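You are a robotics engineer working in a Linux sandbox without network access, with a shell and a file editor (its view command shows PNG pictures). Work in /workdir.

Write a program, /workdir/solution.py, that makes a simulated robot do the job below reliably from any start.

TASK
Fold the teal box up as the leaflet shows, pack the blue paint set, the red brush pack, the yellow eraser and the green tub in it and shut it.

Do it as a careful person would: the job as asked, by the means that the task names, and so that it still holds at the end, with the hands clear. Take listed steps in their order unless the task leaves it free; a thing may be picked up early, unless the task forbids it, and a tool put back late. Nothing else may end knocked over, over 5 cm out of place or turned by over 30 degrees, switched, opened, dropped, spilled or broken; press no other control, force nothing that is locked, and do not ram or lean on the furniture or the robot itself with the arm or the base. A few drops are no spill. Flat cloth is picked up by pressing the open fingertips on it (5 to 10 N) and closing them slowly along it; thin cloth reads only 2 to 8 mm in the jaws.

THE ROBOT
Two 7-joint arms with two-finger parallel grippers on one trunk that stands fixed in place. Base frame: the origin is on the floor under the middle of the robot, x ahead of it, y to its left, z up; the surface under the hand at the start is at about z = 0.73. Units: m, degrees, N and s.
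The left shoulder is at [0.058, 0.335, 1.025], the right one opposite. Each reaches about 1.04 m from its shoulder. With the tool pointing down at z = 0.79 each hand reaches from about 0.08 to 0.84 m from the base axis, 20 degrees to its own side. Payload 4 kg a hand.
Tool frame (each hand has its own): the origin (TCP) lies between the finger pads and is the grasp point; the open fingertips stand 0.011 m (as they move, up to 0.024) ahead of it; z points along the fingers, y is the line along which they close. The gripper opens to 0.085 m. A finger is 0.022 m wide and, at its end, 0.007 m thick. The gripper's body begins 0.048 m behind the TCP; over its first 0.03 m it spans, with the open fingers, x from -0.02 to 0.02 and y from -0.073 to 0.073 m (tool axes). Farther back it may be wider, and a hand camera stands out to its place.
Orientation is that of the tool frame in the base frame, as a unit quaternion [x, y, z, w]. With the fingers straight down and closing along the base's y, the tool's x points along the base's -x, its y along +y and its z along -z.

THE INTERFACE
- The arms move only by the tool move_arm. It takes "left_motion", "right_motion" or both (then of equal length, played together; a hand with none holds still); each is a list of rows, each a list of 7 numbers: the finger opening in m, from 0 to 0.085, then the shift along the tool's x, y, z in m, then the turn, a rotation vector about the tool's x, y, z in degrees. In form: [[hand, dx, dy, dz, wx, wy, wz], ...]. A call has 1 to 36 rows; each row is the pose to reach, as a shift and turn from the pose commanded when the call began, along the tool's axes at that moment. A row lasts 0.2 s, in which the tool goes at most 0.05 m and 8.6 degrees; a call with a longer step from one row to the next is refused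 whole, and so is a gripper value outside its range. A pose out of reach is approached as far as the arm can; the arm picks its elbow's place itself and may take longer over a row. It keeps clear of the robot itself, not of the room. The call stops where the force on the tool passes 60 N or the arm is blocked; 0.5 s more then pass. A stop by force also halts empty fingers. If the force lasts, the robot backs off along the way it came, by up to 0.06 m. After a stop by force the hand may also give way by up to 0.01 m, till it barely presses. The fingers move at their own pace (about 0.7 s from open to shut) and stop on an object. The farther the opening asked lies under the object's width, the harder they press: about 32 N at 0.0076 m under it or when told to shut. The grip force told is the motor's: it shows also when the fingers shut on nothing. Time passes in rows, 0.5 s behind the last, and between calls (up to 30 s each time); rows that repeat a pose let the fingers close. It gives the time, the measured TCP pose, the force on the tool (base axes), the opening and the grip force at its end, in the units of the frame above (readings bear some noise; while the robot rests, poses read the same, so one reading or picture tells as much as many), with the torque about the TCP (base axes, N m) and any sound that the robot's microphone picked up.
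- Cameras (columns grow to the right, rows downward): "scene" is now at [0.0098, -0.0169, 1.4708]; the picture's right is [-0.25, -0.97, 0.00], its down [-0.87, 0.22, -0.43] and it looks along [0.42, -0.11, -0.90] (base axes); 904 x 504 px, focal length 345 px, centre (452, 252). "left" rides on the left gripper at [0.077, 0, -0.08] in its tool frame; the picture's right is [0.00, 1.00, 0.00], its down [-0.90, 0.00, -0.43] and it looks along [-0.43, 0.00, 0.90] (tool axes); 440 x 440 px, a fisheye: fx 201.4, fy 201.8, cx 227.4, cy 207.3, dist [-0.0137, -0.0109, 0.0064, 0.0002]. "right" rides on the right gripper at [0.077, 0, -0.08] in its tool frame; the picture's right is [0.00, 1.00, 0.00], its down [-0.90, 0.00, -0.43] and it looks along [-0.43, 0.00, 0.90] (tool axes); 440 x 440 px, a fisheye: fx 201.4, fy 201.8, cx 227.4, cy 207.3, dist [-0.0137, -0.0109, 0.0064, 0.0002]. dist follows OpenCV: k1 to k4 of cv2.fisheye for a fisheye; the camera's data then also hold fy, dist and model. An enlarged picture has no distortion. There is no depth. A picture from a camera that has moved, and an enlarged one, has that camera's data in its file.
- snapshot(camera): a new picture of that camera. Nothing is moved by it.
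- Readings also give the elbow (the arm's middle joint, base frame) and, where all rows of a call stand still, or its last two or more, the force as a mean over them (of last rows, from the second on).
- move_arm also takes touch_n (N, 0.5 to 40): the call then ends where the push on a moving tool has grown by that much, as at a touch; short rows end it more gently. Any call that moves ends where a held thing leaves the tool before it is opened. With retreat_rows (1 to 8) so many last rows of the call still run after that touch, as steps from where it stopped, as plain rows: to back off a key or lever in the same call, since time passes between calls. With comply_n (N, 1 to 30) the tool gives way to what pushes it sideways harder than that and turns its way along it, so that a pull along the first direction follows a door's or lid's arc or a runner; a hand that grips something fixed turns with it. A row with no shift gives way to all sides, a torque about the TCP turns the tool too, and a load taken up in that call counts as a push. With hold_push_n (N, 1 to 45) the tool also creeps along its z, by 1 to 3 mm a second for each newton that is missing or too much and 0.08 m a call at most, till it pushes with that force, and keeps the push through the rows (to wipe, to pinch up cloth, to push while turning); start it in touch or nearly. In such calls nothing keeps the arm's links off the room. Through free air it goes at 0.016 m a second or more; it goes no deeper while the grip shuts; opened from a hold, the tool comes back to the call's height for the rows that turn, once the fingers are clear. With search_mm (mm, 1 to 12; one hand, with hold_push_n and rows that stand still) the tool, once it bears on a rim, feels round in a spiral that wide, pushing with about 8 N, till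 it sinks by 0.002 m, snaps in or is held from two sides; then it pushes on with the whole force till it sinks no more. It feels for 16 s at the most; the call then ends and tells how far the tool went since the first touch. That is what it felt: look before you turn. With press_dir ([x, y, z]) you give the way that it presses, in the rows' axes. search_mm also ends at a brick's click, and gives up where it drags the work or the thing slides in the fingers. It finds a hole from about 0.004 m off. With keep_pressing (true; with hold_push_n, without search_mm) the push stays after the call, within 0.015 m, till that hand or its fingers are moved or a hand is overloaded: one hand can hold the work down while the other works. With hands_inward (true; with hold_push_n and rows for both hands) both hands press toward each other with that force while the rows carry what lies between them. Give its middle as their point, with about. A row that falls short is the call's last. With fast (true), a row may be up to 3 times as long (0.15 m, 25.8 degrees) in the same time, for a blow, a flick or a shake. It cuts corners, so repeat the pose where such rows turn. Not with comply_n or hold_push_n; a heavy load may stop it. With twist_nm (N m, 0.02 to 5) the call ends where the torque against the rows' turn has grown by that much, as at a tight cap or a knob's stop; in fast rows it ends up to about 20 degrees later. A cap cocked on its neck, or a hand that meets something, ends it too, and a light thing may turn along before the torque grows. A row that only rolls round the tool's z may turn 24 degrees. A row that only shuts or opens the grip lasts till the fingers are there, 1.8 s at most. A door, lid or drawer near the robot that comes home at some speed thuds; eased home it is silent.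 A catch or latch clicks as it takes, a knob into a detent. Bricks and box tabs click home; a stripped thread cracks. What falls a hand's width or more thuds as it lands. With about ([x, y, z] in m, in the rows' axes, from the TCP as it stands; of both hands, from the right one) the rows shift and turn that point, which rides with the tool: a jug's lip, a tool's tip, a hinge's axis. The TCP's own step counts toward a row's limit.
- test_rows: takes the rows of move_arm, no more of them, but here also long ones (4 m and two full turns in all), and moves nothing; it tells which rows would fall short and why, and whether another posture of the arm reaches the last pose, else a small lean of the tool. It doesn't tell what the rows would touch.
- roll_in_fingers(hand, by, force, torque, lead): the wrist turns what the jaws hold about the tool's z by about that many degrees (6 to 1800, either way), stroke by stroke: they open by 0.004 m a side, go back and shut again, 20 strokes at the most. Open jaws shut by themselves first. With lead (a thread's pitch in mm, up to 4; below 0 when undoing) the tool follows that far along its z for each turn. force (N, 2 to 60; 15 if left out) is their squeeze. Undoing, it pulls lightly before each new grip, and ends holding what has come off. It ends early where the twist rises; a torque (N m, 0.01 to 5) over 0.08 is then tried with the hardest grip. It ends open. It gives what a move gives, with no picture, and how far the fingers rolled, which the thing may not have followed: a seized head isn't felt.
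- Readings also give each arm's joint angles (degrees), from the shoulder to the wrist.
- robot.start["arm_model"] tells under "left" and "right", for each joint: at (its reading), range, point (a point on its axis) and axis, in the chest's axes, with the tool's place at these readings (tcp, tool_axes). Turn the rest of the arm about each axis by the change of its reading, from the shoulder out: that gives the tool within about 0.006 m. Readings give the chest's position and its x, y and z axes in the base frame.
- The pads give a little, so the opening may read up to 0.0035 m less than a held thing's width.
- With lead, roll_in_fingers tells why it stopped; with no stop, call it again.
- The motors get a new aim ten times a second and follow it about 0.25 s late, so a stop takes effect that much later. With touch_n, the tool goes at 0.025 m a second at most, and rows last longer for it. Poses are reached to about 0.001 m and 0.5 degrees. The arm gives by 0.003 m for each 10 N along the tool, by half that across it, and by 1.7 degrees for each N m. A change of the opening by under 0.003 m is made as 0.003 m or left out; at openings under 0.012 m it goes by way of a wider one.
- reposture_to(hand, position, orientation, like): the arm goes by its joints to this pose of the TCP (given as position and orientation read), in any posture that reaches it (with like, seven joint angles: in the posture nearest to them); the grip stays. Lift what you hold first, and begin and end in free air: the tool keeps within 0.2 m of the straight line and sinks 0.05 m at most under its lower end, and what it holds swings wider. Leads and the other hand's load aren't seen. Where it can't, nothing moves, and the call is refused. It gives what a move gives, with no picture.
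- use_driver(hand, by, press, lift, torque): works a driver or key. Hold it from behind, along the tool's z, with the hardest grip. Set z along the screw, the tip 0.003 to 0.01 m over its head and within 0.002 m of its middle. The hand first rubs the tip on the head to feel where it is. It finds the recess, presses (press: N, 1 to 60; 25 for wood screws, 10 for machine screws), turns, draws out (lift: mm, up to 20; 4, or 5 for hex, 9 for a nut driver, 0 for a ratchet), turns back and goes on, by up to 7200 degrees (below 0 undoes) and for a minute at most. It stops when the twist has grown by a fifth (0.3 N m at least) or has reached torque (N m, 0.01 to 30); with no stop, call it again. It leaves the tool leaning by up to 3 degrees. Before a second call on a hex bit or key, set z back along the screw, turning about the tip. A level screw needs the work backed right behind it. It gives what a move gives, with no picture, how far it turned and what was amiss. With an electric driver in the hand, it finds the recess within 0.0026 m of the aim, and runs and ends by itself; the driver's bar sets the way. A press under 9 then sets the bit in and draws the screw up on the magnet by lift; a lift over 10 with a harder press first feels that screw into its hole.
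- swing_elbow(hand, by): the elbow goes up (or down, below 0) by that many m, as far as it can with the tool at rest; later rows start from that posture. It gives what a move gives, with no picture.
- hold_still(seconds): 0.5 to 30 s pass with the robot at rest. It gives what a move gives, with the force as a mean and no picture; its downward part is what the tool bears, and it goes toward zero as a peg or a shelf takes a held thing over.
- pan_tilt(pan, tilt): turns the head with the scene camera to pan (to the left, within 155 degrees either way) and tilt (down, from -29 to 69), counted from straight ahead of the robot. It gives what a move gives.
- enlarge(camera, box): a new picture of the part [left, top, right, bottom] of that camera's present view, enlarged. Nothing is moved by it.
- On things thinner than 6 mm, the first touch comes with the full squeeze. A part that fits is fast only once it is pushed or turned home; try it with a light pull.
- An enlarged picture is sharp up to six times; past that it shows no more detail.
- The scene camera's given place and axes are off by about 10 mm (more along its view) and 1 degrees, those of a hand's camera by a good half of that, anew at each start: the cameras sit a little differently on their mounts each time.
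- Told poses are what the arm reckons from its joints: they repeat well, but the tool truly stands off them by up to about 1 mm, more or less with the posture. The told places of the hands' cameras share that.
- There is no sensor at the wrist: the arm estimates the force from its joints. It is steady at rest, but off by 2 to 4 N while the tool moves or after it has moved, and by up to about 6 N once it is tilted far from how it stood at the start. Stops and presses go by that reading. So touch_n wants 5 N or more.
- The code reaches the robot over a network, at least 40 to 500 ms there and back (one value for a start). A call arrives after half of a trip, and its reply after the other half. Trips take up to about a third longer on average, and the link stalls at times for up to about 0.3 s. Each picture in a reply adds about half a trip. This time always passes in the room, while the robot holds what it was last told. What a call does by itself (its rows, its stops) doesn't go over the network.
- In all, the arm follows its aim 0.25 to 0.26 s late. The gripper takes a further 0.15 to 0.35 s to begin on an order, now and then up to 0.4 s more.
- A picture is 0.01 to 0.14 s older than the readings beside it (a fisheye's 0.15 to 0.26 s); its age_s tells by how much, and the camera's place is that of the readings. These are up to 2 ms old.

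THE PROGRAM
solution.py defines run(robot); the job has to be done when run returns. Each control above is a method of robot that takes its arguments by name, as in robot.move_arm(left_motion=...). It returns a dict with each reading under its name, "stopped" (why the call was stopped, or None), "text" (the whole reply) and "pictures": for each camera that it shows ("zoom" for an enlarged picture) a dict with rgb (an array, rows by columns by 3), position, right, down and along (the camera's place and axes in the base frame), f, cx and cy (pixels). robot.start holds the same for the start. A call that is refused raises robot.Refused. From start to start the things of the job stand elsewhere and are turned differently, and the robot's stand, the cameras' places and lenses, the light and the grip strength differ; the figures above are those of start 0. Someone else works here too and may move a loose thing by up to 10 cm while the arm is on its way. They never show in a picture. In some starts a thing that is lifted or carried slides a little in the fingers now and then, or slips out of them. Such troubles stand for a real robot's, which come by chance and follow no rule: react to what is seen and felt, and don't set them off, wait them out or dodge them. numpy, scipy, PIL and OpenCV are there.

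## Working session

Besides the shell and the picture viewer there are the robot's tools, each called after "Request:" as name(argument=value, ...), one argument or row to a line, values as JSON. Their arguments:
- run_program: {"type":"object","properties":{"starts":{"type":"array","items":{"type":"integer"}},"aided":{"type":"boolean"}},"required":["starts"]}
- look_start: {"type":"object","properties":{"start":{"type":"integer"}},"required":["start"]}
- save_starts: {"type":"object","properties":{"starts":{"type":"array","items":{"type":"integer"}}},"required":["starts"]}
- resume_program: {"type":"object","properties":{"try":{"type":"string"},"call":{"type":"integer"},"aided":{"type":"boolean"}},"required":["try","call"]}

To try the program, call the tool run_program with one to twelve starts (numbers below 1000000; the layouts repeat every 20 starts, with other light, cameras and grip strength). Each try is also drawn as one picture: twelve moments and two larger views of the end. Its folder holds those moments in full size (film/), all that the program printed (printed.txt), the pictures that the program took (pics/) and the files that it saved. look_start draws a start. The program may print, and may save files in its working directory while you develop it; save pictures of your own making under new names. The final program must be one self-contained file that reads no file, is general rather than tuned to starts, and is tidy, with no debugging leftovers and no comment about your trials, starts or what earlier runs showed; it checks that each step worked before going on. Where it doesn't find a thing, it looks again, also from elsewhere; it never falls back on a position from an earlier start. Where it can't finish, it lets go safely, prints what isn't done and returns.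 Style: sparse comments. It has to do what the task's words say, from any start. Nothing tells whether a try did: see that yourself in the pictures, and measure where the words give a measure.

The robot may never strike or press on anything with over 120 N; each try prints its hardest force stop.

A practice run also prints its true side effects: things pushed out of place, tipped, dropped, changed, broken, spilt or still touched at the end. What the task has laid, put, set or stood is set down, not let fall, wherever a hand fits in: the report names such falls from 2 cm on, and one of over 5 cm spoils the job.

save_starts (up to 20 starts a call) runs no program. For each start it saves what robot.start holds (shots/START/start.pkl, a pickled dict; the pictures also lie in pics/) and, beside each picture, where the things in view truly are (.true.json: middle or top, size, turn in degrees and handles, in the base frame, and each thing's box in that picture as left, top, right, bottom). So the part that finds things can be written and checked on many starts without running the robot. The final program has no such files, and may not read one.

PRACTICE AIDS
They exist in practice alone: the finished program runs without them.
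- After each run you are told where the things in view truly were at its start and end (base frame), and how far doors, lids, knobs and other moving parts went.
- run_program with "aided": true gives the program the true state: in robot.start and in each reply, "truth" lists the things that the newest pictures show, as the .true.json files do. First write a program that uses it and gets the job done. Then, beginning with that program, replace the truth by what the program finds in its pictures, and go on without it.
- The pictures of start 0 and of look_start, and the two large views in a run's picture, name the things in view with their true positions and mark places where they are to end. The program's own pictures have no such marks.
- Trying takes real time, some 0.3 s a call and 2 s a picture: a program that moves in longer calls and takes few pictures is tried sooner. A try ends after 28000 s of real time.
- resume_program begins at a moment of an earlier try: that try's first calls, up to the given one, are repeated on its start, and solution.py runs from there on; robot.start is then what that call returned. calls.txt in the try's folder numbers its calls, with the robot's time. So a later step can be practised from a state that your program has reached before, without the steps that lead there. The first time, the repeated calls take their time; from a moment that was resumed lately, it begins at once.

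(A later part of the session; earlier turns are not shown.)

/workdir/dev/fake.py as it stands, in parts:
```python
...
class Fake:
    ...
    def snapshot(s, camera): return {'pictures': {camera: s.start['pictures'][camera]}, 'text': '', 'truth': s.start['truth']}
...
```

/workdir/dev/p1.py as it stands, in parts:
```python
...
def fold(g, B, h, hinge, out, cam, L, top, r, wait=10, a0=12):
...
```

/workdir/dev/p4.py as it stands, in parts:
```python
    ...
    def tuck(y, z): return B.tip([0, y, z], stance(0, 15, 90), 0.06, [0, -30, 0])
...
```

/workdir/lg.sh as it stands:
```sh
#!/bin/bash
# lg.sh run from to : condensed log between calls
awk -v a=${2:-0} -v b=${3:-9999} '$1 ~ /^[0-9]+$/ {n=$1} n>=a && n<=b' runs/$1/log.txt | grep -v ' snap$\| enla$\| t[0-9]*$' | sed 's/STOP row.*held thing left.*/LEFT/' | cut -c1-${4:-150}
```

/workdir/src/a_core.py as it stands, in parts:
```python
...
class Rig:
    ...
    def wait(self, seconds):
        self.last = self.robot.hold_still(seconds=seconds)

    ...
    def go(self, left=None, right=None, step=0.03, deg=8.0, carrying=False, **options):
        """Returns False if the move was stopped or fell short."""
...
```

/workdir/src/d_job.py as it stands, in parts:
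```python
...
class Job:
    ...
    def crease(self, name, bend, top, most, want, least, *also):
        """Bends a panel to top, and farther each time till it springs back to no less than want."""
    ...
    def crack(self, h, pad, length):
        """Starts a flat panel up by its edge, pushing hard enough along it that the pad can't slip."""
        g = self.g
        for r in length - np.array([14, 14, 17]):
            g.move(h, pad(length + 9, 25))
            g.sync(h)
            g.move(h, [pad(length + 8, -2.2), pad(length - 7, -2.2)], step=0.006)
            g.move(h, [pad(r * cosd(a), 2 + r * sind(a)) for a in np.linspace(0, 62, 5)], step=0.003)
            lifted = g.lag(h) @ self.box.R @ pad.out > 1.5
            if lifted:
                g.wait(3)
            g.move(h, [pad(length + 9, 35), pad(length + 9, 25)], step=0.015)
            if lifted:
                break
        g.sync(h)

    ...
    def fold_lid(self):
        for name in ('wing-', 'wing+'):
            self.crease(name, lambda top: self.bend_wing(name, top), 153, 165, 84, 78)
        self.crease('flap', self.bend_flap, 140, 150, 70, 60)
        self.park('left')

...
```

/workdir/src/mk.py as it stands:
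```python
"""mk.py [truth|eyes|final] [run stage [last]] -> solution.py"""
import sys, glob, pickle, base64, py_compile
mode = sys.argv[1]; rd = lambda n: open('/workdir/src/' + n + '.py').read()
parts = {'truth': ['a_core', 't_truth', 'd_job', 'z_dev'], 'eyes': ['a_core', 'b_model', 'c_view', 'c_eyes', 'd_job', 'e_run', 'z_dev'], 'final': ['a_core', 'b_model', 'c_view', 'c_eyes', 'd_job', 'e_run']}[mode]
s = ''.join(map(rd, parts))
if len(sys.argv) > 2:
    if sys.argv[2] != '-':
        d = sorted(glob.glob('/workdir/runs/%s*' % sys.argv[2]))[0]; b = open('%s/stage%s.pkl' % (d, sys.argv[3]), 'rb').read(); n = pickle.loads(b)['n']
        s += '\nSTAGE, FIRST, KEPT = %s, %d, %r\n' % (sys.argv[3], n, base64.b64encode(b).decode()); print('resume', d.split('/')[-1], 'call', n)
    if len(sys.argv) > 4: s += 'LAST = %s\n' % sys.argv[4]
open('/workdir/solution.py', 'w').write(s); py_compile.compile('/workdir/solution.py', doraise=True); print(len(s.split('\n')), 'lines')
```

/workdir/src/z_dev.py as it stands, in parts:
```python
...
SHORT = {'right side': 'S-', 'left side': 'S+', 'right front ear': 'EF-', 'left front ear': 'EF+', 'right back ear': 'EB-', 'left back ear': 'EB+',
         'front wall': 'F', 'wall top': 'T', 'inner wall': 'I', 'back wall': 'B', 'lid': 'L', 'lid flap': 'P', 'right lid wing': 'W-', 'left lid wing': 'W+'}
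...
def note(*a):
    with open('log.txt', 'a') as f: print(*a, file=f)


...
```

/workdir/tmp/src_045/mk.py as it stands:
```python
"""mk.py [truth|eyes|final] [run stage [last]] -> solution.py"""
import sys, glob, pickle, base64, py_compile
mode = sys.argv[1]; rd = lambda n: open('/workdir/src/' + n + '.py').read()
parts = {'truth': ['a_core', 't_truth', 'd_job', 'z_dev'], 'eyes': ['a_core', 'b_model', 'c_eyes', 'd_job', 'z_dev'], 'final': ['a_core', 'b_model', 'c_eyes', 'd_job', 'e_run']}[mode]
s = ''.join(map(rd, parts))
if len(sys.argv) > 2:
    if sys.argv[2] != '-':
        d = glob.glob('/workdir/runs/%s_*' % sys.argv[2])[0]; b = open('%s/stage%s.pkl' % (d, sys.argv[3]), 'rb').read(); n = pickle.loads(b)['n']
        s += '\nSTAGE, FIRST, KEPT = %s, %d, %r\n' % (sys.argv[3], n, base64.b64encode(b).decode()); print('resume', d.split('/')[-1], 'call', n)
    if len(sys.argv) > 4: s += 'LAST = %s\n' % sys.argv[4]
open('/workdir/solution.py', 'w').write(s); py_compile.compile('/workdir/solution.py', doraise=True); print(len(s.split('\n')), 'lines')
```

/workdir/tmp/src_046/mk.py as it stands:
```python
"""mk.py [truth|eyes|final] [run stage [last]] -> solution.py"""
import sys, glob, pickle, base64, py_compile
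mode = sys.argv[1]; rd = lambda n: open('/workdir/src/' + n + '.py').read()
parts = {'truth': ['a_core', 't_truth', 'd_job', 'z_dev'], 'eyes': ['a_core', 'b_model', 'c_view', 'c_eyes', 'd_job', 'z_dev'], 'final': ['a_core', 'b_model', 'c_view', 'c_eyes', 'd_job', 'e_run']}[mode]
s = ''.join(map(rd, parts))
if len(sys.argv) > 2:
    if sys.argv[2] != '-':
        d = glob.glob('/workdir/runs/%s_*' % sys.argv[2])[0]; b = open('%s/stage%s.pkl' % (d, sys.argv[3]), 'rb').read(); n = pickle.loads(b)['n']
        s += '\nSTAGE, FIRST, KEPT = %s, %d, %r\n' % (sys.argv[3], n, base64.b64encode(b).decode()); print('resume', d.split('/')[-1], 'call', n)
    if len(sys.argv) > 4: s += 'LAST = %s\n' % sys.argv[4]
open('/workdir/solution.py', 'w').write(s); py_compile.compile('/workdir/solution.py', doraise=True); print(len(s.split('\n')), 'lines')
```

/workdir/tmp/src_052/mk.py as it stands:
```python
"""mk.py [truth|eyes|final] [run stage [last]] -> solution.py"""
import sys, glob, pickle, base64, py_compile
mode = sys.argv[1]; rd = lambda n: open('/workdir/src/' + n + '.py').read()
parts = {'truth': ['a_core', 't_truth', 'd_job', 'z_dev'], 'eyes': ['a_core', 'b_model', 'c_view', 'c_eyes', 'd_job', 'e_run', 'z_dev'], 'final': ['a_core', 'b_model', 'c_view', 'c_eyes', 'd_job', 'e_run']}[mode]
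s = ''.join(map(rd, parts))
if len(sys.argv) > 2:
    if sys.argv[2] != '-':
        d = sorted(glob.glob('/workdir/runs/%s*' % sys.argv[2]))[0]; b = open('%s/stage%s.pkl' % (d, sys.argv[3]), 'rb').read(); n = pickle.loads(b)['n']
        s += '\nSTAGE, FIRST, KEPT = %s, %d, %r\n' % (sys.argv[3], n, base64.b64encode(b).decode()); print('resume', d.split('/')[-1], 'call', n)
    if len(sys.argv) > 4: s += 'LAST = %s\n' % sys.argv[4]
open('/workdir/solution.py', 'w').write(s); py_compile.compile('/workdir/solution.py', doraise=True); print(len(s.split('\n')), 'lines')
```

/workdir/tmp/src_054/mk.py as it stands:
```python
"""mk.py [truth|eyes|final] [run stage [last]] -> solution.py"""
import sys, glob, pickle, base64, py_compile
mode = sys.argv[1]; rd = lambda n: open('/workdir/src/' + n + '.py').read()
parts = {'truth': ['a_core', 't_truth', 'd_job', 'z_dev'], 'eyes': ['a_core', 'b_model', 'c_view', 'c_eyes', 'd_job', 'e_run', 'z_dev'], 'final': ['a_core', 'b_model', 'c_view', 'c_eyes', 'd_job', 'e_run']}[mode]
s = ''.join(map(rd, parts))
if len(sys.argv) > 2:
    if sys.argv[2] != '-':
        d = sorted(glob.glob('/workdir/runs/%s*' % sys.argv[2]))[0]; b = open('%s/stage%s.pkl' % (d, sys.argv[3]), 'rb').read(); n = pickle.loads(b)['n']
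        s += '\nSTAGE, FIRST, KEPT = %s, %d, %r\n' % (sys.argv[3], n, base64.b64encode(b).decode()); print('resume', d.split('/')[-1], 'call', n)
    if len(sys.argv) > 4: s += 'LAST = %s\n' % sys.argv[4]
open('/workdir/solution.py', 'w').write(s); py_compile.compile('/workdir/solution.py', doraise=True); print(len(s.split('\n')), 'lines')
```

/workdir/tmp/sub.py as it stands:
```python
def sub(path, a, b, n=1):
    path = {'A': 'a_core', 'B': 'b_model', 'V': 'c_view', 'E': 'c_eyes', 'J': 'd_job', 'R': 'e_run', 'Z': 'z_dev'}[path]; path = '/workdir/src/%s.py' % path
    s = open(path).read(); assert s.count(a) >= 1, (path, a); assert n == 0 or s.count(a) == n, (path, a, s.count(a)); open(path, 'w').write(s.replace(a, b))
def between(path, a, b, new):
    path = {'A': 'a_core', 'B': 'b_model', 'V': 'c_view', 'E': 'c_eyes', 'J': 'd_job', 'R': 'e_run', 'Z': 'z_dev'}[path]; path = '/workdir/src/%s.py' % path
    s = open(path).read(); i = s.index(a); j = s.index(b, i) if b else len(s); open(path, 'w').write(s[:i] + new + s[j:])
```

```bash
cd /workdir; for s in 12 16 17 0 2; do echo "== $s"; grep -n '!!\|SHORT\|Trouble\|MOVED\|STOP' runs/055_start$s/log.txt | grep -v 'held thing left' | cut -c1-220 | head -12; done; for s in 16 2; do echo == $s; tail -32 runs/055_start$s/log.txt | cut -c1-230; done
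```

```text
== 12
8:  7 feel_table:779 t34 R28(-7,12,2.8) e(-1,-1,33) w0.0 g15 STOP row 13 right: force on tool changed by as mu
41:    saw MOVED to 0.473 -0.270 8
215:200 roll_front:1005 t518 L10(1,86,10.9) e(1,-2,14) F(-5,0,24) w9.6 g20 I100 T81 !! heard click, click
== 16
8:  7 feel_table:779 t35 R22(6,4,2.8) e(2,-1,33) w0.0 g23 STOP row 13 right: force on tool changed by as mu
41:    saw MOVED to 0.391 -0.128 23
180:166 roll_front:1005 t423 L14(-0,87,18.3) e(-0,-2,22) F(-10,5,34) w9.6 g28 T80 I100 !! heard click, click
== 17
8:  7 feel_table:779 t33 R30(-8,32,2.9) e(-0,-2,33) w0.0 g16 STOP row 13 right: force on tool changed by as mu
184:170 seat_front:1016 t412 L0(-0,81,52.9) e(-0,-1,23) F(-11,9,35) w0.0 g16 T90 I89 F91 EF- 91 !! heard click, click
275:PRINT Trouble: finding the box
277:245 put_back:1166 t609 L18(11,110,20.1) e(-3,-1,49) w22.1 box(15,-38 y6 t0) STOP row 3 left: force on tool changed by as much
292:    saw MOVED to 0.474 -0.239 3
== 0
8:  7 feel_table:779 t36 R18(23,-10,2.8) e(-0,-1,33) w0.0 g22 STOP row 13 right: force on tool changed by as mu
189:175 roll_front:1005 t473 L28(-1,84,19.1) e(-1,-5,22) F(-9,4,35) w9.6 g29 T80 I100 !! heard click, click
== 2
8:  7 feel_table:779 t37 R30(16,-7,2.6) e(-1,-1,33) w0.0 g14 STOP row 13 right: force on tool changed by as mu
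189:175 roll_front:1005 t466 L16(0,85,17.4) e(0,-4,21) F(-7,3,29) w9.6 g22 T81 I100 !! heard click, click
280:249 put:1210 t675 L12(-1,-57,9.1) w25.6 g7 STOP row 2 left: force on tool changed by as much
== 16
279 pick:1186 t691 L16(-118,373,28.8) w35.7 g18
280 put:1196 enla
281 put:1199 t696 L6(29,47,80.7) w35.7 g17
282 put:1201 enla
283 put:1203 t698 L6(29,47,80.7) w35.7 g18
284 put:1205 snap
    held green tub [30. 52.] z66 err [2. 4.] y-71 foot64
285 put:1209 t699 L6(29,43,77.1) w35.7 g17
286 put:1210 t702 L6(29,43,19.8) e(-0,0,2) F(-2,0,7) w35.7 g17
287 release:1158 t705 L6(28,42,108.3) w41.7
288 pack_good:1231 snap
    good m1.3 green tub [29. 43.] z3 err [0. 0.] y20 foot3
289 park:735 t708 L6(-1,170,110.4) w41.7
== stage 8 shut (after call 289)
290 shut:1246 enla
    saw B 14/13 L 16/16 P 81/81 W- 89/88 W+ 89/88
291 shut:1254 t714 L28(0,98,31.2) w60.3 R16(-1,-342,71.3) w0.0 g26
292 shut:1256 t718 R14(-0,-210,161.3) w0.0 g23 L29
293 shut:1257 t722 R38(-1,-140,40.4) w0.0 g27 box(-0,1 y0 t0) L27 B40
294 shut:1259 t724 R14(-1,-94,58.8) w0.0 g23 B89
295 shut:1261 t729
296 shut:1262 t732 R24(-1,-31,78.0) e(-1,-1,2) w0.0 g23 L67 B90
297 shut:1264 t736 L30(0,81,142.3) w60.3
298 shut:1265 t738 L30(0,71,103.3) e(0,-1,-2) w60.3
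299 shut:1266 t741 R20(-1,-100,26.7) w0.0 g27 L64
300 shut:1268 t744 L30(0,46,66.7) w60.9 B86 P92 EB- 89 L82
301 shut:1269 t747 L30(1,84,41.4) w60.9 B90 P89 L91
302 shut:1270 t750
303 shut:1271 t753 L30(0,191,157.8) w60.3 R12(-1,-231,148.0) w0.0 g26 B87
304 shut:1272 t757
305 shut:1273 enla
    saw B 86/87 L 92/90
== 2
288 pick:1186 t746 L22(-51,393,27.2) w35.6 g17
289 put:1196 enla
290 put:1199 t750 L12(29,46,82.1) w35.6 g17
291 put:1201 enla
292 put:1203 t752 L12(29,46,81.4) w35.6 g18
293 put:1205 snap
    held green tub [32. 43.] z66 err [ 3. -2.] y85 foot66
294 put:1209 t754 L12(29,46,77.7) w35.6 g18
295 put:1210 t757 L12(29,47,18.4) w35.6 g18
296 release:1158 t760 L12(29,46,108.1) w41.6
297 pack_good:1231 snap
    good m1.0 green tub [31. 44.] z3 err [ 1. -3.] y22 foot3
298 park:735 t763 L10(0,170,110.3) w41.6
== stage 8 shut (after call 298)
299 shut:1246 enla
    saw B 13/13 L 18/17 P 80/80 W- 87/87 W+ 87/87
300 shut:1254 t770 L32(0,98,31.5) w60.4 R12(-0,-340,72.3) w0.0 g20
301 shut:1256 t773 R10(-0,-209,161.4) e(-0,1,2) w0.0 g19 L27
302 shut:1257 t777 R34(-1,-139,40.6) w0.0 g14 B40
303 shut:1259 t780 R12(-1,-93,58.9) w0.0 g17 B90
304 shut:1261 t785
305 shut:1262 t788 R20(-0,-29,78.5) e(-0,1,2) w0.0 g14 L67
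306 shut:1264 t793 L36(1,81,143.1) w60.4
307 shut:1265 t794 L38(1,71,104.3) w60.4
308 shut:1266 t797 R16(-0,-98,26.9) w0.0 g20 L65
309 shut:1268 t800 L36(1,45,66.3) w60.8 B87 P96 L82
310 shut:1269 t803 L36(0,84,42.3) w60.8 box(-2,2 y1 t0) B90 P89 L91
311 shut:1270 t807
312 shut:1271 t810 L36(0,191,158.1) w60.4 R8(-0,-231,149.2) w0.0 g19
313 shut:1272 t813
314 shut:1273 enla
    saw B 89/90 L 91/91
```

View /workdir/runs/055_start16/film.png

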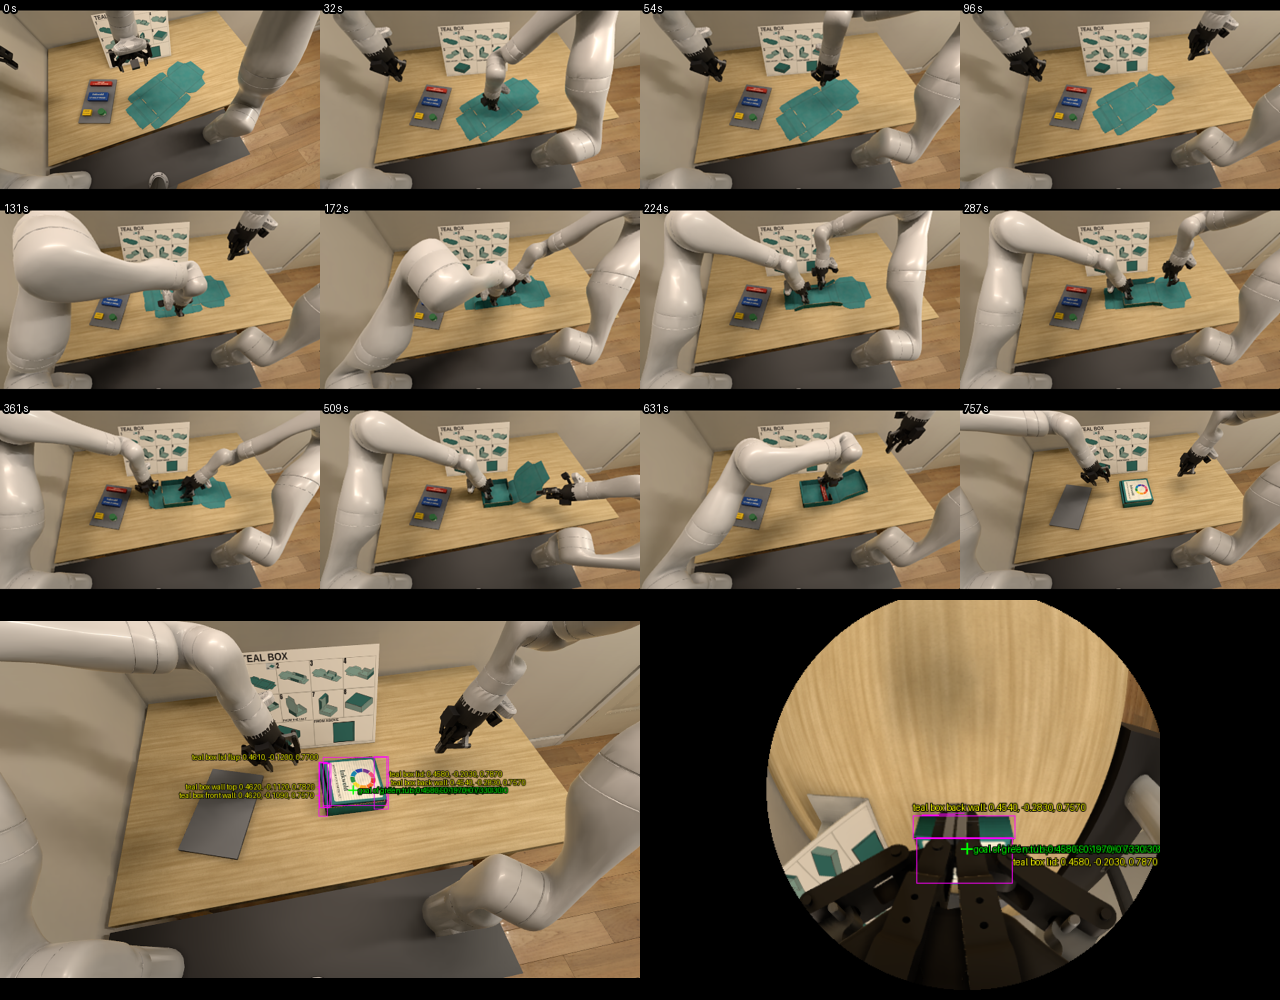

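```bash
cd /workdir && cat src/z_dev.py; for r in 054_start4 054_start7 054_start10 055_start12 055_start17 055_start0; do echo == $r; awk '/== stage 8/{f=1} f' runs/$r/log.txt | grep -v enla | cut -c1-130 | tail -15; done
```

```text
import pickle, sys, traceback, time
SHORT = {'right side': 'S-', 'left side': 'S+', 'right front ear': 'EF-', 'left front ear': 'EF+', 'right back ear': 'EB-', 'left back ear': 'EB+',
         'front wall': 'F', 'wall top': 'T', 'inner wall': 'I', 'back wall': 'B', 'lid': 'L', 'lid flap': 'P', 'right lid wing': 'W-', 'left lid wing': 'W+'}
CENTRES = np.array([[0.525, -0.21], [0.472, -0.249], [0.481, -0.108], [0.49, -0.135], [0.392, -0.167], [0.39, -0.053], [0.444, -0.288], [0.497, -0.15], [0.465, -0.171], [0.501, -0.201],
                    [0.537, -0.136], [0.552, -0.187], [0.511, -0.265], [0.443, -0.16], [0.559, -0.168], [0.504, -0.079], [0.35, -0.144], [0.498, -0.18], [0.564, -0.194], [0.52, -0.163]])


def note(*a):
    with open('log.txt', 'a') as f: print(*a, file=f)


def print(*a, say=print, **k):
    if not k: note('PRINT', *a)
    say(*a, **k)


class Watch:
    """Logs every call; keeps the truth of aided runs."""
    def __init__(s, robot):
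        s.r, s.seen, s.things, s.n, s.job, s.shown, s.cpu = robot, {}, {}, globals().get('FIRST', 0), None, {}, time.process_time()
        s.absorb(robot.start); s.first = s.box(); s.idx = []

    def absorb(s, r):
        for t in r.get('truth') or []: s.things[t['name']] = t

    def box(s):
        t = s.things.get('teal box')
        return t and Frame([*t['centre'][:2], 0.73], wrap(t['yaw'] + 180))

    def layout(s): return int(np.argmin(np.linalg.norm(CENTRES - s.first.o[:2], axis=1)))

    def line(s, k, r, kw):
        fr = [f for f in traceback.extract_stack()[:-2] if f.name not in ('go', 'move', 'both', 'wait', 'run', '<module>', 'zoom', 'reposture', 'call', 'play', 'find_box', 'look', 'look2', 'view', 'hand_view', '<lambda>', 'attempt', 'play2') and f.filename == run.__code__.co_filename]
        out = '%3d %s:%d' % (s.n, fr[-1].name if fr else '', fr[-1].lineno if fr else 0)
        B = s.job and s.job.box or s.box()
        if 'clock' in r and B:
            out += ' t%.0f' % r['clock']
            for h in HANDS:
                F = np.array(r[h + '_wrist_force']) @ B.R
                if h + '_motion' not in kw and kw.get('hand') != h and (np.linalg.norm(F - s.shown.get(h, 0)) < 4): continue
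                s.shown[h] = F
                R = Rot.from_quat(r[h + '_orientation']).as_matrix(); w = r[h + '_grip_width']
                tip = B.local(r[h + '_position'] + R[:, 2] * tip_ahead(w)); e = B.local(r[h + '_position']) - B.local(s.job.g.cmd[h].p)
                sw = min(range(-90, 91, 2), key=lambda a: np.linalg.norm(elbow(h, Pose(r[h + '_position'], R, 0), a) - r[h + '_elbow']))
                out += ' %s%d(%.0f,%.0f,%.1f)' % (h[0].upper(), sw, *tip) + (' e(%.0f,%.0f,%.0f)' % tuple(e) if np.abs(e).max() > 1.5 else '') + (' F(%.0f,%.0f,%.0f)' % tuple(F) if np.abs(F).max() > 4.5 else '') + ' w%.1f' % (w * 1000) + (' g%.0f' % r[h + '_grasp_force'] if r[h + '_grasp_force'] > 2 else '')
        else: out += ' ' + k[:4]
        T = s.box()
        if T and B and r.get('truth'):
            d = B.local(T.o); a = wrap(T.yaw - B.yaw); tl = s.things['teal box']['tilt']
            now = np.r_[d[:2], a, tl]
            if np.abs(now - s.shown.get('box', 0)).max() > 1.4: s.shown['box'] = now; out += ' box(%.0f,%.0f y%.0f t%.0f)' % tuple(now)
            for t in r['truth']:
                n = SHORT.get(t['name'][9:])
                if n and 'now' in t and abs(t['now'] - s.shown.get(n, 0)) > 1.5:
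                    s.shown[n] = t['now']; out += ' %s%.0f' % (n + ' ' * (len(n) > 1), t['now'])
        if r.get('stopped'): out += ' STOP ' + re.sub(r'stopped in |\(| hand\)|the ', '', str(r['stopped']))[:44]
        for key in r:
            if (key.startswith('hardest') or 'sound' in key or 'heard' in key) and s.seen.get(key) != r[key]:
                s.seen[key] = r[key]; out += ' !! %s %s' % (key[:14], r[key])
        note(out, *[l[:150] for l in r['text'].split('\n') if 'clock' in r and l.split(':')[0] not in r and not l.startswith('stopped') and 'times; it has' not in l and l.strip()])

    def __getattr__(s, k):
        f = getattr(s.r, k)
        if not callable(f) or k == 'Refused': return f
        def call(**kw):
            r = f(**kw); s.n += 1; s.absorb(r); s.line(k, r, kw)
            for name, p in (r.get('pictures') or {}).items():
                s.idx.append(dict(n=s.n, name=name, kw=kw, cam={a: b for a, b in p.items() if a != 'rgb'}, things=dict(s.things), fresh=[t['name'] for t in r.get('truth') or []],
                                  last={a: b for a, b in s.job.g.last.items() if a.startswith(HANDS)}, where=[x.name for x in traceback.extract_stack()[-6:-1]]))
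            return r
        return call


def run(robot):
    robot = Watch(robot); job = robot.job = Job(robot)
    spy(job, robot)
    first = globals().get('STAGE', 0)
    if first:
        job.g.wait(0.5); restore(job)
    try:
        for i, (_, step) in list(enumerate(STEPS))[first:globals().get('LAST', 99)]:
            note('== stage %d %s (after call %d)' % (i, step.__name__, robot.n))
            pickle.dump(keep(job), open('stage%d.pkl' % i, 'wb'))
            if first: step(job)
            elif not attempt(job, step): print('GAVE UP', step.__name__); break
    except Failed as e:
        print('FAILED', e)
    except Exception:
        note(traceback.format_exc()); print(traceback.format_exc()[-400:])
    pickle.dump(robot.idx, open('index.pkl', 'wb'))


def keep(job):
    plain = lambda v: ('Frame', v.o.tolist(), v.yaw) if isinstance(v, Frame) else v
    return dict(n=job.robot.n, box=plain(job.box), fold=job.fold, cmd={h: (q.p.tolist(), q.R.tolist(), q.w) for h, q in job.g.cmd.items()}, things=job.robot.things,
                error={c: e.tolist() for c, e in job.eyes.error.items()}, table=job.table and {k: v.astype(np.float32) if isinstance(v, np.ndarray) else v for k, v in vars(job.table).items() if k != 'blank'} if job.fold['side-'] < 10 else None)


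def restore(job):
    import base64
    k = pickle.loads(base64.b64decode(KEPT))
    job.box, job.fold = k['box'] and Frame(*k['box'][1:]), k['fold']
    job.g.cmd = {h: Pose(p, np.array(R), w) for h, (p, R, w) in k['cmd'].items()}
    job.robot.things = {**k['things'], **job.robot.things}
    job.eyes.error = {c: np.array(e) for c, e in k['error'].items()}; job.eyes.scene = job.eyes.view('scene')
    if k['table']: job.table = Table.__new__(Table); vars(job.table).update(k['table'])


TRUE = {'side-': 'right side', 'side+': 'left side', 'front ear-': 'right front ear', 'front ear+': 'left front ear', 'back ear-': 'right back ear',
        'back ear+': 'left back ear', 'front': 'front wall', 'top': 'wall top', 'inner': 'inner wall', 'back': 'back wall', 'lid': 'lid',
        'flap': 'lid flap', 'wing-': 'right lid wing', 'wing+': 'left lid wing'}


def spy(job, robot):
    play = job.g.play
    def play2(rows, options):
        why = play(rows, options)
        if why == 'out of reach':
            m = {h + '_motion': [[0.03, *map(float, job.g.measured(h).R.T @ (p[-1].p - job.g.measured(h).p)), *map(float, Rot.from_matrix(job.g.measured(h).R.T @ p[-1].R).as_rotvec(degrees=True))]] for h, p in rows.items()}
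            note('    SHORT', {h: np.round(job.g.last[h + '_joint angles']).tolist() for h in rows}, robot.test_rows(**m)['text'][:400].replace('\n', ' '))
        return why
    job.g.play = play2
    look, good, held = job.look, job.eyes.find_good, job.eyes.find_held
    def look2(*names):
        t = time.process_time(); r = look(*names); T = robot.box(); out = ''
        if T:
            d = job.box.local(T.o); a = wrap(T.yaw - job.box.yaw)
            if np.abs(d[:2]).max() > 2.4 or abs(a) > 1.6: out += ' ERR(%.0f,%.0f y%.0f)' % (*d[:2], a)
        for n in names: out += ' %s %.0f/%.0f' % (SHORT[TRUE[n]], job.fold[n], robot.things.get('teal box ' + TRUE[n], {}).get('now', -99))
        if out or not r: note('    saw%s%s' % (out, '' if r else ' MOVED to %.3f %.3f %.0f' % (*job.box.o[:2], job.box.yaw)))
        return r
    def tell(g, at, what):
        t = robot.things.get(g.name)
        note('    %s %s' % (what, g.name), at and '%s z%.0f' % (job.box.local(at.o)[:2].round(), job.box.local(at.o)[2]),
             'err %s y%.0f foot%.0f' % (((at.o[:2] - t['centre'][:2]) * 1000).round(), wrap(at.yaw - t['yaw'] + 90 * ('eraser' in g.name), 180), t['foot_top_z'][0] * 1000 - 730) if t and at else '')
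    def good2(g, view, z):
        s = good(g, view, z); tell(g, s and s.at, 'good m%.1f%s' % (s.misfit, ' FELL' * (s.size != g.size)) if s else 'good'); return s
    def held2(g, view, h):
        at = held(g, view, h); tell(g, at, 'held' + ' (unseen)' * (at is h.at)); return at
    job.look, job.eyes.find_good, job.eyes.find_held = look2, good2, held2
== 054_start4
303 shut:1205 t771 L(0,98,31.3) w60.8 R(-0,-341,75.1) w0.0 g26
304 shut:1207 t774 R(0,-210,161.9) w0.0 g22 box(-0,1 y0 t0) L30
305 shut:1208 t778 R(-0,-139,39.5) w0.0 g22 L27 B39
306 shut:1210 t781 R(-0,-93,57.4) w0.0 g22 B90
307 shut:1212 t786
308 shut:1213 t790 R(-1,-29,76.2) w0.0 g22 L68
309 shut:1215 t794 L(0,81,142.4) w60.8
310 shut:1216 t796 L(-0,71,104.2) w60.8
311 shut:1217 t799 R(-0,-99,25.3) w0.0 g25 L66
312 shut:1219 t802 L(1,46,66.9) w60.8 B86 P94 L82 EB+ 89 EB- 89
313 shut:1220 t805 L(0,83,41.8) w60.8 B90 P89 L91
314 shut:1221 t809
315 shut:1222 t811 L(1,191,158.2) w60.8 R(-0,-231,148.1) w0.0 g26
316 shut:1223 t815
    saw B 89/90 L 90/91
== 054_start7
443 shut:1205 t1018 L(1,98,32.0) w60.0 R(-0,-341,75.0) w0.0 g16
444 shut:1207 t1021 R(-0,-210,162.0) w0.0 g16 L47
445 shut:1208 t1025 R(0,-140,39.2) w0.0 g10 box(-2,0 y-0 t0) L59 B30
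446 shut:1210 t1028 R(1,-95,62.5) e(1,-2,5) F(-1,-4,12) w0.0 g10 box(-1,3 y1 t0) B76 L56 EB+ 106 EB- 107
447 shut:1212 t1032 R(2,-94,61.2) e(2,-2,4) F(1,-2,7) w0.0 g10 B78
448 shut:1213 t1036 R(1,-29,75.6) w0.0 g10 box(-2,0 y-0 t0) L73 B88
449 shut:1215 t1040 L(0,82,143.3) w60.0 EB+ 90 EB- 90
450 shut:1216 t1041 L(0,71,105.2) w60.0
451 shut:1217 t1044 R(-0,-99,25.4) w0.0 g10 box(-2,2 y-0 t0) B85 L70
452 shut:1219 t1047 L(1,45,67.8) w60.5 P96 L81
453 shut:1220 t1049 L(1,83,42.8) w60.5 B88 P88 L92
454 shut:1221 t1053
455 shut:1222 t1056 L(1,191,157.6) w60.0 R(-0,-230,147.3) w0.0 g16
456 shut:1223 t1060
    saw ERR(-2,-3 y-1) B 85/88 L 95/92
== 054_start10
370 shut:1205 t815 L(1,98,30.8) w60.4 R(-0,-342,75.3) w0.0 g27 box(1,-1 y-0 t0)
371 shut:1207 t819 R(-0,-211,162.6) w0.0 g27 box(1,1 y-0 t0) L28
372 shut:1208 t822 R(0,-140,40.1) w0.0 g27 L25 B39
373 shut:1210 t825 R(-0,-94,58.2) w0.0 g28 B90
374 shut:1212 t830
375 shut:1213 t833 R(0,-30,77.2) w0.0 g28 L68
376 shut:1215 t837 L(0,81,142.2) w60.4
377 shut:1216 t839 L(-0,71,104.3) w60.4
378 shut:1217 t841 R(-0,-100,26.0) w0.0 g27 L66
379 shut:1219 t844 L(0,46,66.5) w60.8 B87 P92 EB- 89 L82 EB+ 89
380 shut:1220 t847 L(0,84,41.9) w60.8 B90 P89 L91
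381 shut:1221 t850
382 shut:1222 t852 L(0,191,158.0) w60.4 R(0,-232,149.1) e(-0,-2,1) w0.0 g27
383 shut:1223 t856
    saw B 89/90 L 90/91
== 055_start12
326 shut:1254 t822 L28(-0,98,31.7) w59.5 R10(-0,-341,69.3) w0.0 g20 box(1,-1 y1 t0)
327 shut:1256 t826 R8(0,-209,159.9) w0.0 g15 L28
328 shut:1257 t830 R32(-0,-139,39.6) w0.0 g20 L26 B40
329 shut:1259 t833 R10(0,-93,58.2) w0.0 g16 B90
330 shut:1261 t838
331 shut:1262 t841 R20(0,-30,77.3) w0.0 g15 box(1,1 y-0 t0) L68
332 shut:1264 t845 L30(0,81,142.9) w59.5
333 shut:1265 t847 L30(1,71,104.3) w59.5
334 shut:1266 t850 R14(-0,-100,25.8) w0.0 g20 L66
335 shut:1268 t853 L30(1,45,66.7) w60.1 B87 P95 L82 EB- 89
336 shut:1269 t856 L30(0,83,42.4) w60.1 B90 P89 L91
337 shut:1270 t860
338 shut:1271 t862 L30(0,191,158.3) w59.5 R6(-0,-231,148.6) w0.0 g20
339 shut:1272 t866
    saw B 88/90 L 90/91
== 055_start17
313 shut:1254 t719 L28(0,97,31.1) w60.0 R16(-1,-342,66.5) w0.0 g20
314 shut:1256 t723 R16(-0,-210,160.7) w0.0 g16 L28
315 shut:1257 t727 R38(-1,-139,40.2) w0.0 g16 L26 B40
316 shut:1259 t730 R18(-1,-93,58.4) w0.0 g16 B90
317 shut:1261 t734
318 shut:1262 t738 R26(-0,-30,77.7) w0.0 g16 L68 W- 88
319 shut:1264 t742 L32(-0,81,141.8) w60.0
320 shut:1265 t743 L34(-1,71,103.8) w59.5
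321 shut:1266 t746 R22(-1,-99,27.3) w0.0 g21 L65
322 shut:1268 t749 L34(0,45,67.0) w60.0 B87 P94 L82
323 shut:1269 t751 L32(0,82,41.9) w60.0 B90 P89 L91
324 shut:1270 t755
325 shut:1271 t757 L32(-0,190,157.5) w60.0 R16(-0,-231,149.0) w0.0 g20
326 shut:1272 t761
    saw B 89/90 L 92/91
== 055_start0
315 shut:1254 t811 L30(0,98,31.5) w60.4 R10(-1,-341,74.0) w0.0 g26
316 shut:1256 t814 R8(-0,-209,160.1) w0.0 g22 L30
317 shut:1257 t818 R30(-0,-139,39.8) w0.0 g22 L29 B40
318 shut:1259 t821 R10(-1,-93,58.2) w0.0 g22 B90
319 shut:1261 t826
320 shut:1262 t830 R18(-1,-29,76.9) w0.0 g22 L69
321 shut:1264 t834 L32(1,81,143.0) w60.4
322 shut:1265 t836 L32(-0,71,104.4) w60.4
323 shut:1266 t839 R14(-1,-99,25.9) w0.0 g25 L66
324 shut:1268 t842 L32(0,45,67.3) w60.7 B87 P96 L81
325 shut:1269 t845 L32(0,83,41.6) w60.4 box(0,3 y1 t0) B90 P89 L91
326 shut:1270 t849
327 shut:1271 t851 L32(0,191,157.9) w60.4 R6(0,-231,148.4) w0.0 g26 B88
328 shut:1272 t855
    saw B 85/88 L 92/91
```

```bash
cd /workdir && ./lg.sh 055_start17 225 262 200; ls runs/055_start17 runs/055_start17/pics | tail -40 | tr '\n' ' '
```

```text
225 park:735 t572 L10(-4,31,50.2) e(-4,-130,-62) w49.6 box(-2,2 y0 t0) LEFT
226 park:735 t574 L-4(-0,171,110.6) w49.6
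227 set_elbow:202 t575 L10(0,172,110.2) w49.6
== stage 7 pack (after call 227)
    good m0.4 red brush pack [ 49. 543.] z12 err [2. 1.] y-0 foot12
229 pick:1175 t579 L28(48,542,109.5) w44.8
    good m0.3 red brush pack [ 49. 542.] z12 err [2. 0.] y-0 foot12
231 pick:1185 t581 L22(49,541,18.7) e(0,-1,-2) w44.8
232 pick:1186 t583 L22(49,541,16.5) e(0,-1,-2) w25.6 g12
234 put:1199 t588 L20(10,56,72.2) e(10,114,0) w22.4 box(-1,0 y0 t0) LEFT
235 park:735 t592 L8(0,170,110.0) w22.4
    good m0.3 red brush pack [ 14. 111.] z0 err [1. 0.] y0 foot0
237 pick:1175 t595 L20(13,112,98.1) w44.5
    good m0.4 red brush pack [ 14. 110.] z0 err [ 2. -1.] y0 foot0
239 pick:1185 t598 L18(14,110,10.9) e(0,-0,2) w50.4 box(-3,27 y3 t69) B22
240 pick:1186 t603 L16(17,111,13.6) e(2,0,7) F(0,4,11) w30.4 g9 box(2,49 y5 t80) EB+ 93 B5
PRINT Trouble: finding the box
244 put_back:1165 t606 L20(12,110,63.6) e(-2,-0,-7) w23.2 box(16,-44 y6 t19) EB+ 91 B10
245 put_back:1166 t609 L18(11,110,20.1) e(-3,-1,49) w22.1 box(15,-38 y6 t0) STOP row 3 left: force on tool changed by as much
246 release:1158 t612 L20(11,111,110.6) w33.9
247 let_go:773 t615 L20(-1,111,218.2) w46.1 W- 84
248 let_go:773 t617 R24(1,-331,351.8) w52.0
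249 aside:760 t620 L8(-56,437,285.7) w0.0 g18 B13
250 aside:760 t623 R10(-18,-222,285.2) w0.0 g20
    good m0.4 red brush pack [ 14. 109.] z0 err [ 1. -0.] y0 foot0
252 pick:1175 t627 L18(14,109,97.7) w43.5
    good m0.3 red brush pack [ 13. 109.] z0 err [ 0. -0.] y0 foot0
254 pick:1185 t629 L14(13,110,7.7) w43.5
255 pick:1186 t631 L14(13,110,6.0) w25.6 g12
    saw MOVED to 0.474 -0.239 3
258 put:1199 t635 L22(-0,-57,70.4) e(-0,0,-2) w25.6 g12 box(-1,1 y0 t0)
260 put:1203 t636 L22(-0,-56,71.1) w25.6 g12
    held red brush pack [  1. -57.] z66 err [ 1. -0.] y0 foot65
262 put:1209 t637 L22(1,-57,67.3) w25.6 g12
309_zoom.json 309_zoom.png 311_left.json 311_left.png 314_zoom.json 314_zoom.png 316_zoom.json 316_zoom.png 319_left.json 319_left.png 323_left.json 323_left.png 325_zoom.json 325_zoom.png 327_left.json 327_left.png 330_zoom.json 330_zoom.png 332_zoom.json 332_zoom.png 334_left.json 334_left.png 338_left.json 338_left.png 340_zoom.json 340_zoom.png 342_left.json 342_left.png 346_zoom.json 346_zoom.png 348_zoom.json 348_zoom.png 350_left.json 350_left.png 354_left.json 354_left.png 356_zoom.json 356_zoom.png 372_zoom.json 372_zoom.png 
```

```bash
cd /workdir && cat > tmp/e1.py <<'EOF'
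exec(open('/workdir/tmp/sub.py').read())
sub('Z', "    except Failed as e:\n", """        if robot.things and job.fold['back'] > 70:
            for t in (0.5, 30):
                job.g.wait(t); robot.snapshot(camera='scene'); note('END', t, state(robot))
    except Failed as e:
""")
sub('Z', "def keep(job):", """def state(robot):
    T = lambda n: robot.things.get('teal box ' + n, {})
    return ' '.join('%s %.1f' % (SHORT[n], T(n).get('now', -99)) for n in ('back wall', 'lid', 'lid flap', 'right lid wing', 'left lid wing', 'right side', 'left side')) + ' lid z %.1f' % (T('lid')['centre'][2] * 1000 - 730)


def keep(job):""")
sub('J', """        g.wait(3)
        g.go(left=[tuck(115, 100)""", """        g.wait(30)
        g.go(left=[tuck(115, 100)""")
EOF
python3 tmp/e1.py && python3 src/mk.py eyes 055_start16 8
```

```text
resume 055_start16 call 289
1458 lines
```

Request:
resume_program(
  try="055_start16",
  call=289,
  aided=true,
)

```text
start 16: the program ran to its end; ended at 819 s after 22 calls; force stops 0; side effects: none; picture: runs/056_start16/film.png
truly, at the start (base frame, m): teal box middle [0.35, -0.144, 0.731], turned -156.0 degrees; blue paint set middle [0.463, 0.189, 0.752], turned -109.0 degrees; teal box inside top [0.351, -0.146, 0.733], turned -156.0 degrees; red brush pack middle [0.546, 0.16, 0.751], turned -109.0 degrees; yellow eraser middle [0.385, 0.261, 0.751], turned -109.0 degrees; green tub middle [0.357, 0.182, 0.76], turned -109.0 degrees; teal box left front ear middle [0.403, 0.002, 0.731], turned to -0.0 degrees (shut 90.0, open 0.0); teal box front wall middle [0.305, -0.042, 0.731], turned to -0.0 degrees (shut 90.0, open 0.0); teal box wall top middle [0.294, -0.015, 0.731], turned to -0.0 degrees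 (shut 90.0, open 0.0); teal box left side middle [0.449, -0.101, 0.731], turned to -0.0 degrees (shut 90.0, open 0.0); teal box inner wall middle [0.282, 0.011, 0.731], turned to -0.0 degrees (shut 90.0, open 0.0); teal box right front ear middle [0.207, -0.084, 0.731], turned to -0.0 degrees (shut 90.0, open 0.0); teal box right side middle [0.252, -0.187, 0.731], turned to -0.0 degrees (shut 90.0, open 0.0); teal box left back ear middle [0.493, -0.204, 0.731], turned to 0.0 degrees (shut 90.0, open 0.0); teal box back wall middle [0.396, -0.247, 0.731], turned to -0.0 degrees (shut 90.0, open 0.0); starter goods board middle [0.452, 0.193, 0.736], turned -109.0 degrees
truly, at the end (base frame, m): teal box middle [0.458, -0.196, 0.731], turned 177.0 degrees; blue paint set middle [0.458, -0.198, 0.743], turned 177.0 degrees; teal box inside top [0.458, -0.197, 0.733], turned 177.0 degrees; red brush pack middle [0.452, -0.255, 0.742], turned 178.0 degrees; yellow eraser middle [0.433, -0.146, 0.742], turned -3.0 degrees; green tub middle [0.489, -0.153, 0.751], turned -19.0 degrees; teal box wall top middle [0.462, -0.112, 0.782], turned to 91.5 degrees (shut 90.0, open 0.0); teal box lid flap middle [0.461, -0.121, 0.774], turned to 90.2 degrees (shut 90.0, open 0.0); teal box front wall middle [0.462, -0.109, 0.757], turned to 89.4 degrees (shut 90.0, open 0.0); teal box inner wall middle [0.461, -0.116, 0.757], turned to 87.7 degrees (shut 90.0, open 0.0); teal box left front ear middle [0.514, -0.115, 0.757], turned to 89.6 degrees (shut 90.0, open 0.0); teal box right front ear middle [0.409, -0.11, 0.757], turned to 89.6 degrees (shut 90.0, open 0.0); teal box back wall middle [0.454, -0.283, 0.757], turned to 87.2 degrees (shut 90.0, open 0.0); teal box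 left back ear middle [0.507, -0.282, 0.757], turned to 89.4 degrees (shut 90.0, open 0.0); teal box right back ear middle [0.401, -0.277, 0.757], turned to 89.4 degrees (shut 90.0, open 0.0); teal box lid middle [0.458, -0.203, 0.789], turned to 88.4 degrees (shut 90.0, open 0.0)
truly, parts that move: teal box left front ear turns from 90 (shut) to 0 (open) degrees: -0 at the start, -27.9 to 148.4 on the way, 89.6 at the end; teal box front wall turns from 90 (shut) to 0 (open) degrees: -0 at the start, -0.1 to 90.6 on the way, 89.4 at the end; teal box wall top turns from 90 (shut) to 0 (open) degrees: -0 at the start, -1.5 to 92.8 on the way, 91.5 at the end; teal box left side turns from 90 (shut) to 0 (open) degrees: -0 at the start, -0 to 146.6 on the way, 89.5 at the end; teal box inner wall turns from 90 (shut) to 0 (open) degrees: -0 at the start, -0 to 109.5 on the way, 87.7 at the end; teal box right front ear turns from 90 (shut) to 0 (open) degrees: -0 at the start, -27.9 to 152.2 on the way, 89.6 at the end; teal box right side turns from 90 (shut) to 0 (open) degrees: -0 at the start, -0 to 146.6 on the way, 89.5 at the end; teal box left back ear turns from 90 (shut) to 0 (open) degrees: 0 at the start, -27.9 to 153.8 on the way, 89.4 at the end
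```

```bash
cd /workdir && r=$(ls runs | tail -1) && echo $r && cat runs/$r/log.txt | cut -c1-170
```

```text
056_start16
290 :0 t709 T92 F89 I88 EF+ 90 EF- 90 S+ 90 S- 90 P81 EB- 92
291 restore:1420 snap
== stage 8 shut (after call 291)
292 shut:1246 enla
    saw B 14/13 L 16/16 P 81/81 W- 89/88 W+ 89/88
293 shut:1254 t716 L28(0,98,31.0) w60.3 R16(-0,-343,71.7) w0.0 g27 L16 W- 88
294 shut:1256 t719 R14(-1,-210,160.9) w0.0 g26 L29 W+ 88
295 shut:1257 t723 R38(-1,-140,40.5) w0.0 g23 B40 EB+ 91
296 shut:1259 t726 R14(-1,-94,58.6) w0.0 g23 box(-0,1 y-1 t0) B89 L27
297 shut:1261 t730
298 shut:1262 t734 R24(-1,-31,77.5) w0.0 g23 L67
299 shut:1264 t738 L30(0,81,142.0) w60.3
300 shut:1265 t740 L30(0,71,103.9) w60.3
301 shut:1266 t742 R18(-1,-100,26.6) w0.0 g27 L64
302 shut:1268 t745 L30(0,46,65.9) w60.9 B87 P92 L82 EB- 89
303 shut:1269 t748 L28(0,83,41.3) w60.9 B90 P89 L91
304 shut:1270 t779
305 shut:1271 t781 L28(1,191,158.2) w60.3 R12(-1,-232,149.3) e(-1,-2,1) w0.0 g27 B87 L88
306 shut:1272 t785
307 shut:1273 enla
    saw B 85/87 L 90/88
308 :0 t787 box(-1,-1 y-0 t0)
309 :0 snap
END 0.5 B 87.2 L 88.4 P 90.2 W- 87.8 W+ 88.3 S- 89.5 S+ 89.5 lid z 59.0
310 :0 t818
311 :0 snap
END 30 B 87.2 L 88.4 P 90.2 W- 87.8 W+ 88.3 S- 89.5 S+ 89.5 lid z 59.0
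```

```bash
cd /workdir; cat > tmp/e1.py <<'EOF'
exec(open('/workdir/tmp/sub.py').read())
sub('J', """        g.wait(30)
        g.go(left=[tuck(115, 100)""", """        g.wait(3)
        g.go(left=[tuck(115, 100)""")
sub('J', "self.crease('flap', self.bend_flap, 140, 150, 70, 60)", "self.crease('flap', self.bend_flap, 126, 145, 62, 58)")
EOF
python3 tmp/e1.py && python3 src/mk.py eyes 055_start16 6
```

```text
resume 055_start16 call 200
1458 lines
```

Request:
resume_program(
  try="055_start16",
  call=200,
  aided=true,
)

```text
start 16: the program ran to its end; ended at 790 s after 111 calls; force stops 0; side effects: none; picture: runs/057_start16/film.png
truly, at the start (base frame, m): teal box middle [0.35, -0.144, 0.731], turned -156.0 degrees; blue paint set middle [0.463, 0.189, 0.752], turned -109.0 degrees; teal box inside top [0.351, -0.146, 0.733], turned -156.0 degrees; red brush pack middle [0.546, 0.16, 0.751], turned -109.0 degrees; yellow eraser middle [0.385, 0.261, 0.751], turned -109.0 degrees; green tub middle [0.357, 0.182, 0.76], turned -109.0 degrees; teal box left front ear middle [0.403, 0.002, 0.731], turned to -0.0 degrees (shut 90.0, open 0.0); teal box front wall middle [0.305, -0.042, 0.731], turned to -0.0 degrees (shut 90.0, open 0.0); teal box wall top middle [0.294, -0.015, 0.731], turned to -0.0 degrees (shut 90.0, open 0.0); teal box left side middle [0.449, -0.101, 0.731], turned to -0.0 degrees (shut 90.0, open 0.0); teal box inner wall middle [0.282, 0.011, 0.731], turned to -0.0 degrees (shut 90.0, open 0.0); teal box right front ear middle [0.207, -0.084, 0.731], turned to -0.0 degrees (shut 90.0, open 0.0); teal box right side middle [0.252, -0.187, 0.731], turned to -0.0 degrees (shut 90.0, open 0.0); teal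 box left back ear middle [0.493, -0.204, 0.731], turned to 0.0 degrees (shut 90.0, open 0.0); teal box back wall middle [0.396, -0.247, 0.731], turned to -0.0 degrees (shut 90.0, open 0.0); starter goods board middle [0.452, 0.193, 0.736], turned -109.0 degrees
truly, at the end (base frame, m): teal box middle [0.458, -0.193, 0.731], turned 178.0 degrees; blue paint set middle [0.457, -0.197, 0.743], turned 177.0 degrees; teal box inside top [0.457, -0.195, 0.733], turned 178.0 degrees; red brush pack middle [0.455, -0.252, 0.742], turned 178.0 degrees; yellow eraser middle [0.432, -0.145, 0.742], turned -2.0 degrees; green tub middle [0.49, -0.151, 0.751], turned -21.0 degrees; teal box wall top middle [0.461, -0.11, 0.782], turned to 91.5 degrees (shut 90.0, open 0.0); teal box front wall middle [0.461, -0.106, 0.757], turned to 89.4 degrees (shut 90.0, open 0.0); teal box inner wall middle [0.461, -0.113, 0.757], turned to 87.7 degrees (shut 90.0, open 0.0); teal box lid flap middle [0.46, -0.117, 0.757], turned to 88.5 degrees (shut 90.0, open 0.0); teal box right front ear middle [0.408, -0.108, 0.757], turned to 89.6 degrees (shut 90.0, open 0.0); teal box back wall middle [0.454, -0.28, 0.757], turned to 89.9 degrees (shut 90.0, open 0.0); teal box left back ear middle [0.508, -0.278, 0.757], turned to 90.0 degrees (shut 90.0, open 0.0); teal box lid middle [0.457, -0.198, 0.78], turned to 91.7 degrees (shut 90.0, open 0.0); teal box right lid wing middle [0.38, -0.192, 0.76], turned to 87.9 degrees (shut 90.0, open 0.0); teal box left lid wing middle [0.535, -0.198, 0.76], turned to 87.9 degrees (shut 90.0, open 0.0)
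truly, parts that move: teal box left front ear turns from 90 (shut) to 0 (open) degrees: -0 at the start, -27.9 to 148.4 on the way, 89.6 at the end; teal box front wall turns from 90 (shut) to 0 (open) degrees: -0 at the start, -0.1 to 90.6 on the way, 89.4 at the end; teal box wall top turns from 90 (shut) to 0 (open) degrees: -0 at the start, -1.5 to 92.8 on the way, 91.5 at the end; teal box left side turns from 90 (shut) to 0 (open) degrees: -0 at the start, -0 to 146.6 on the way, 89.5 at the end; teal box inner wall turns from 90 (shut) to 0 (open) degrees: -0 at the start, -0 to 109.5 on the way, 87.7 at the end; teal box right front ear turns from 90 (shut) to 0 (open) degrees: -0 at the start, -27.9 to 152.2 on the way, 89.6 at the end; teal box right side turns from 90 (shut) to 0 (open) degrees: -0 at the start, -0 to 146.6 on the way, 89.5 at the end; teal box left back ear turns from 90 (shut) to 0 (open) degrees: 0 at the start, -27.9 to 153.8 on the way, 90 at the end
```

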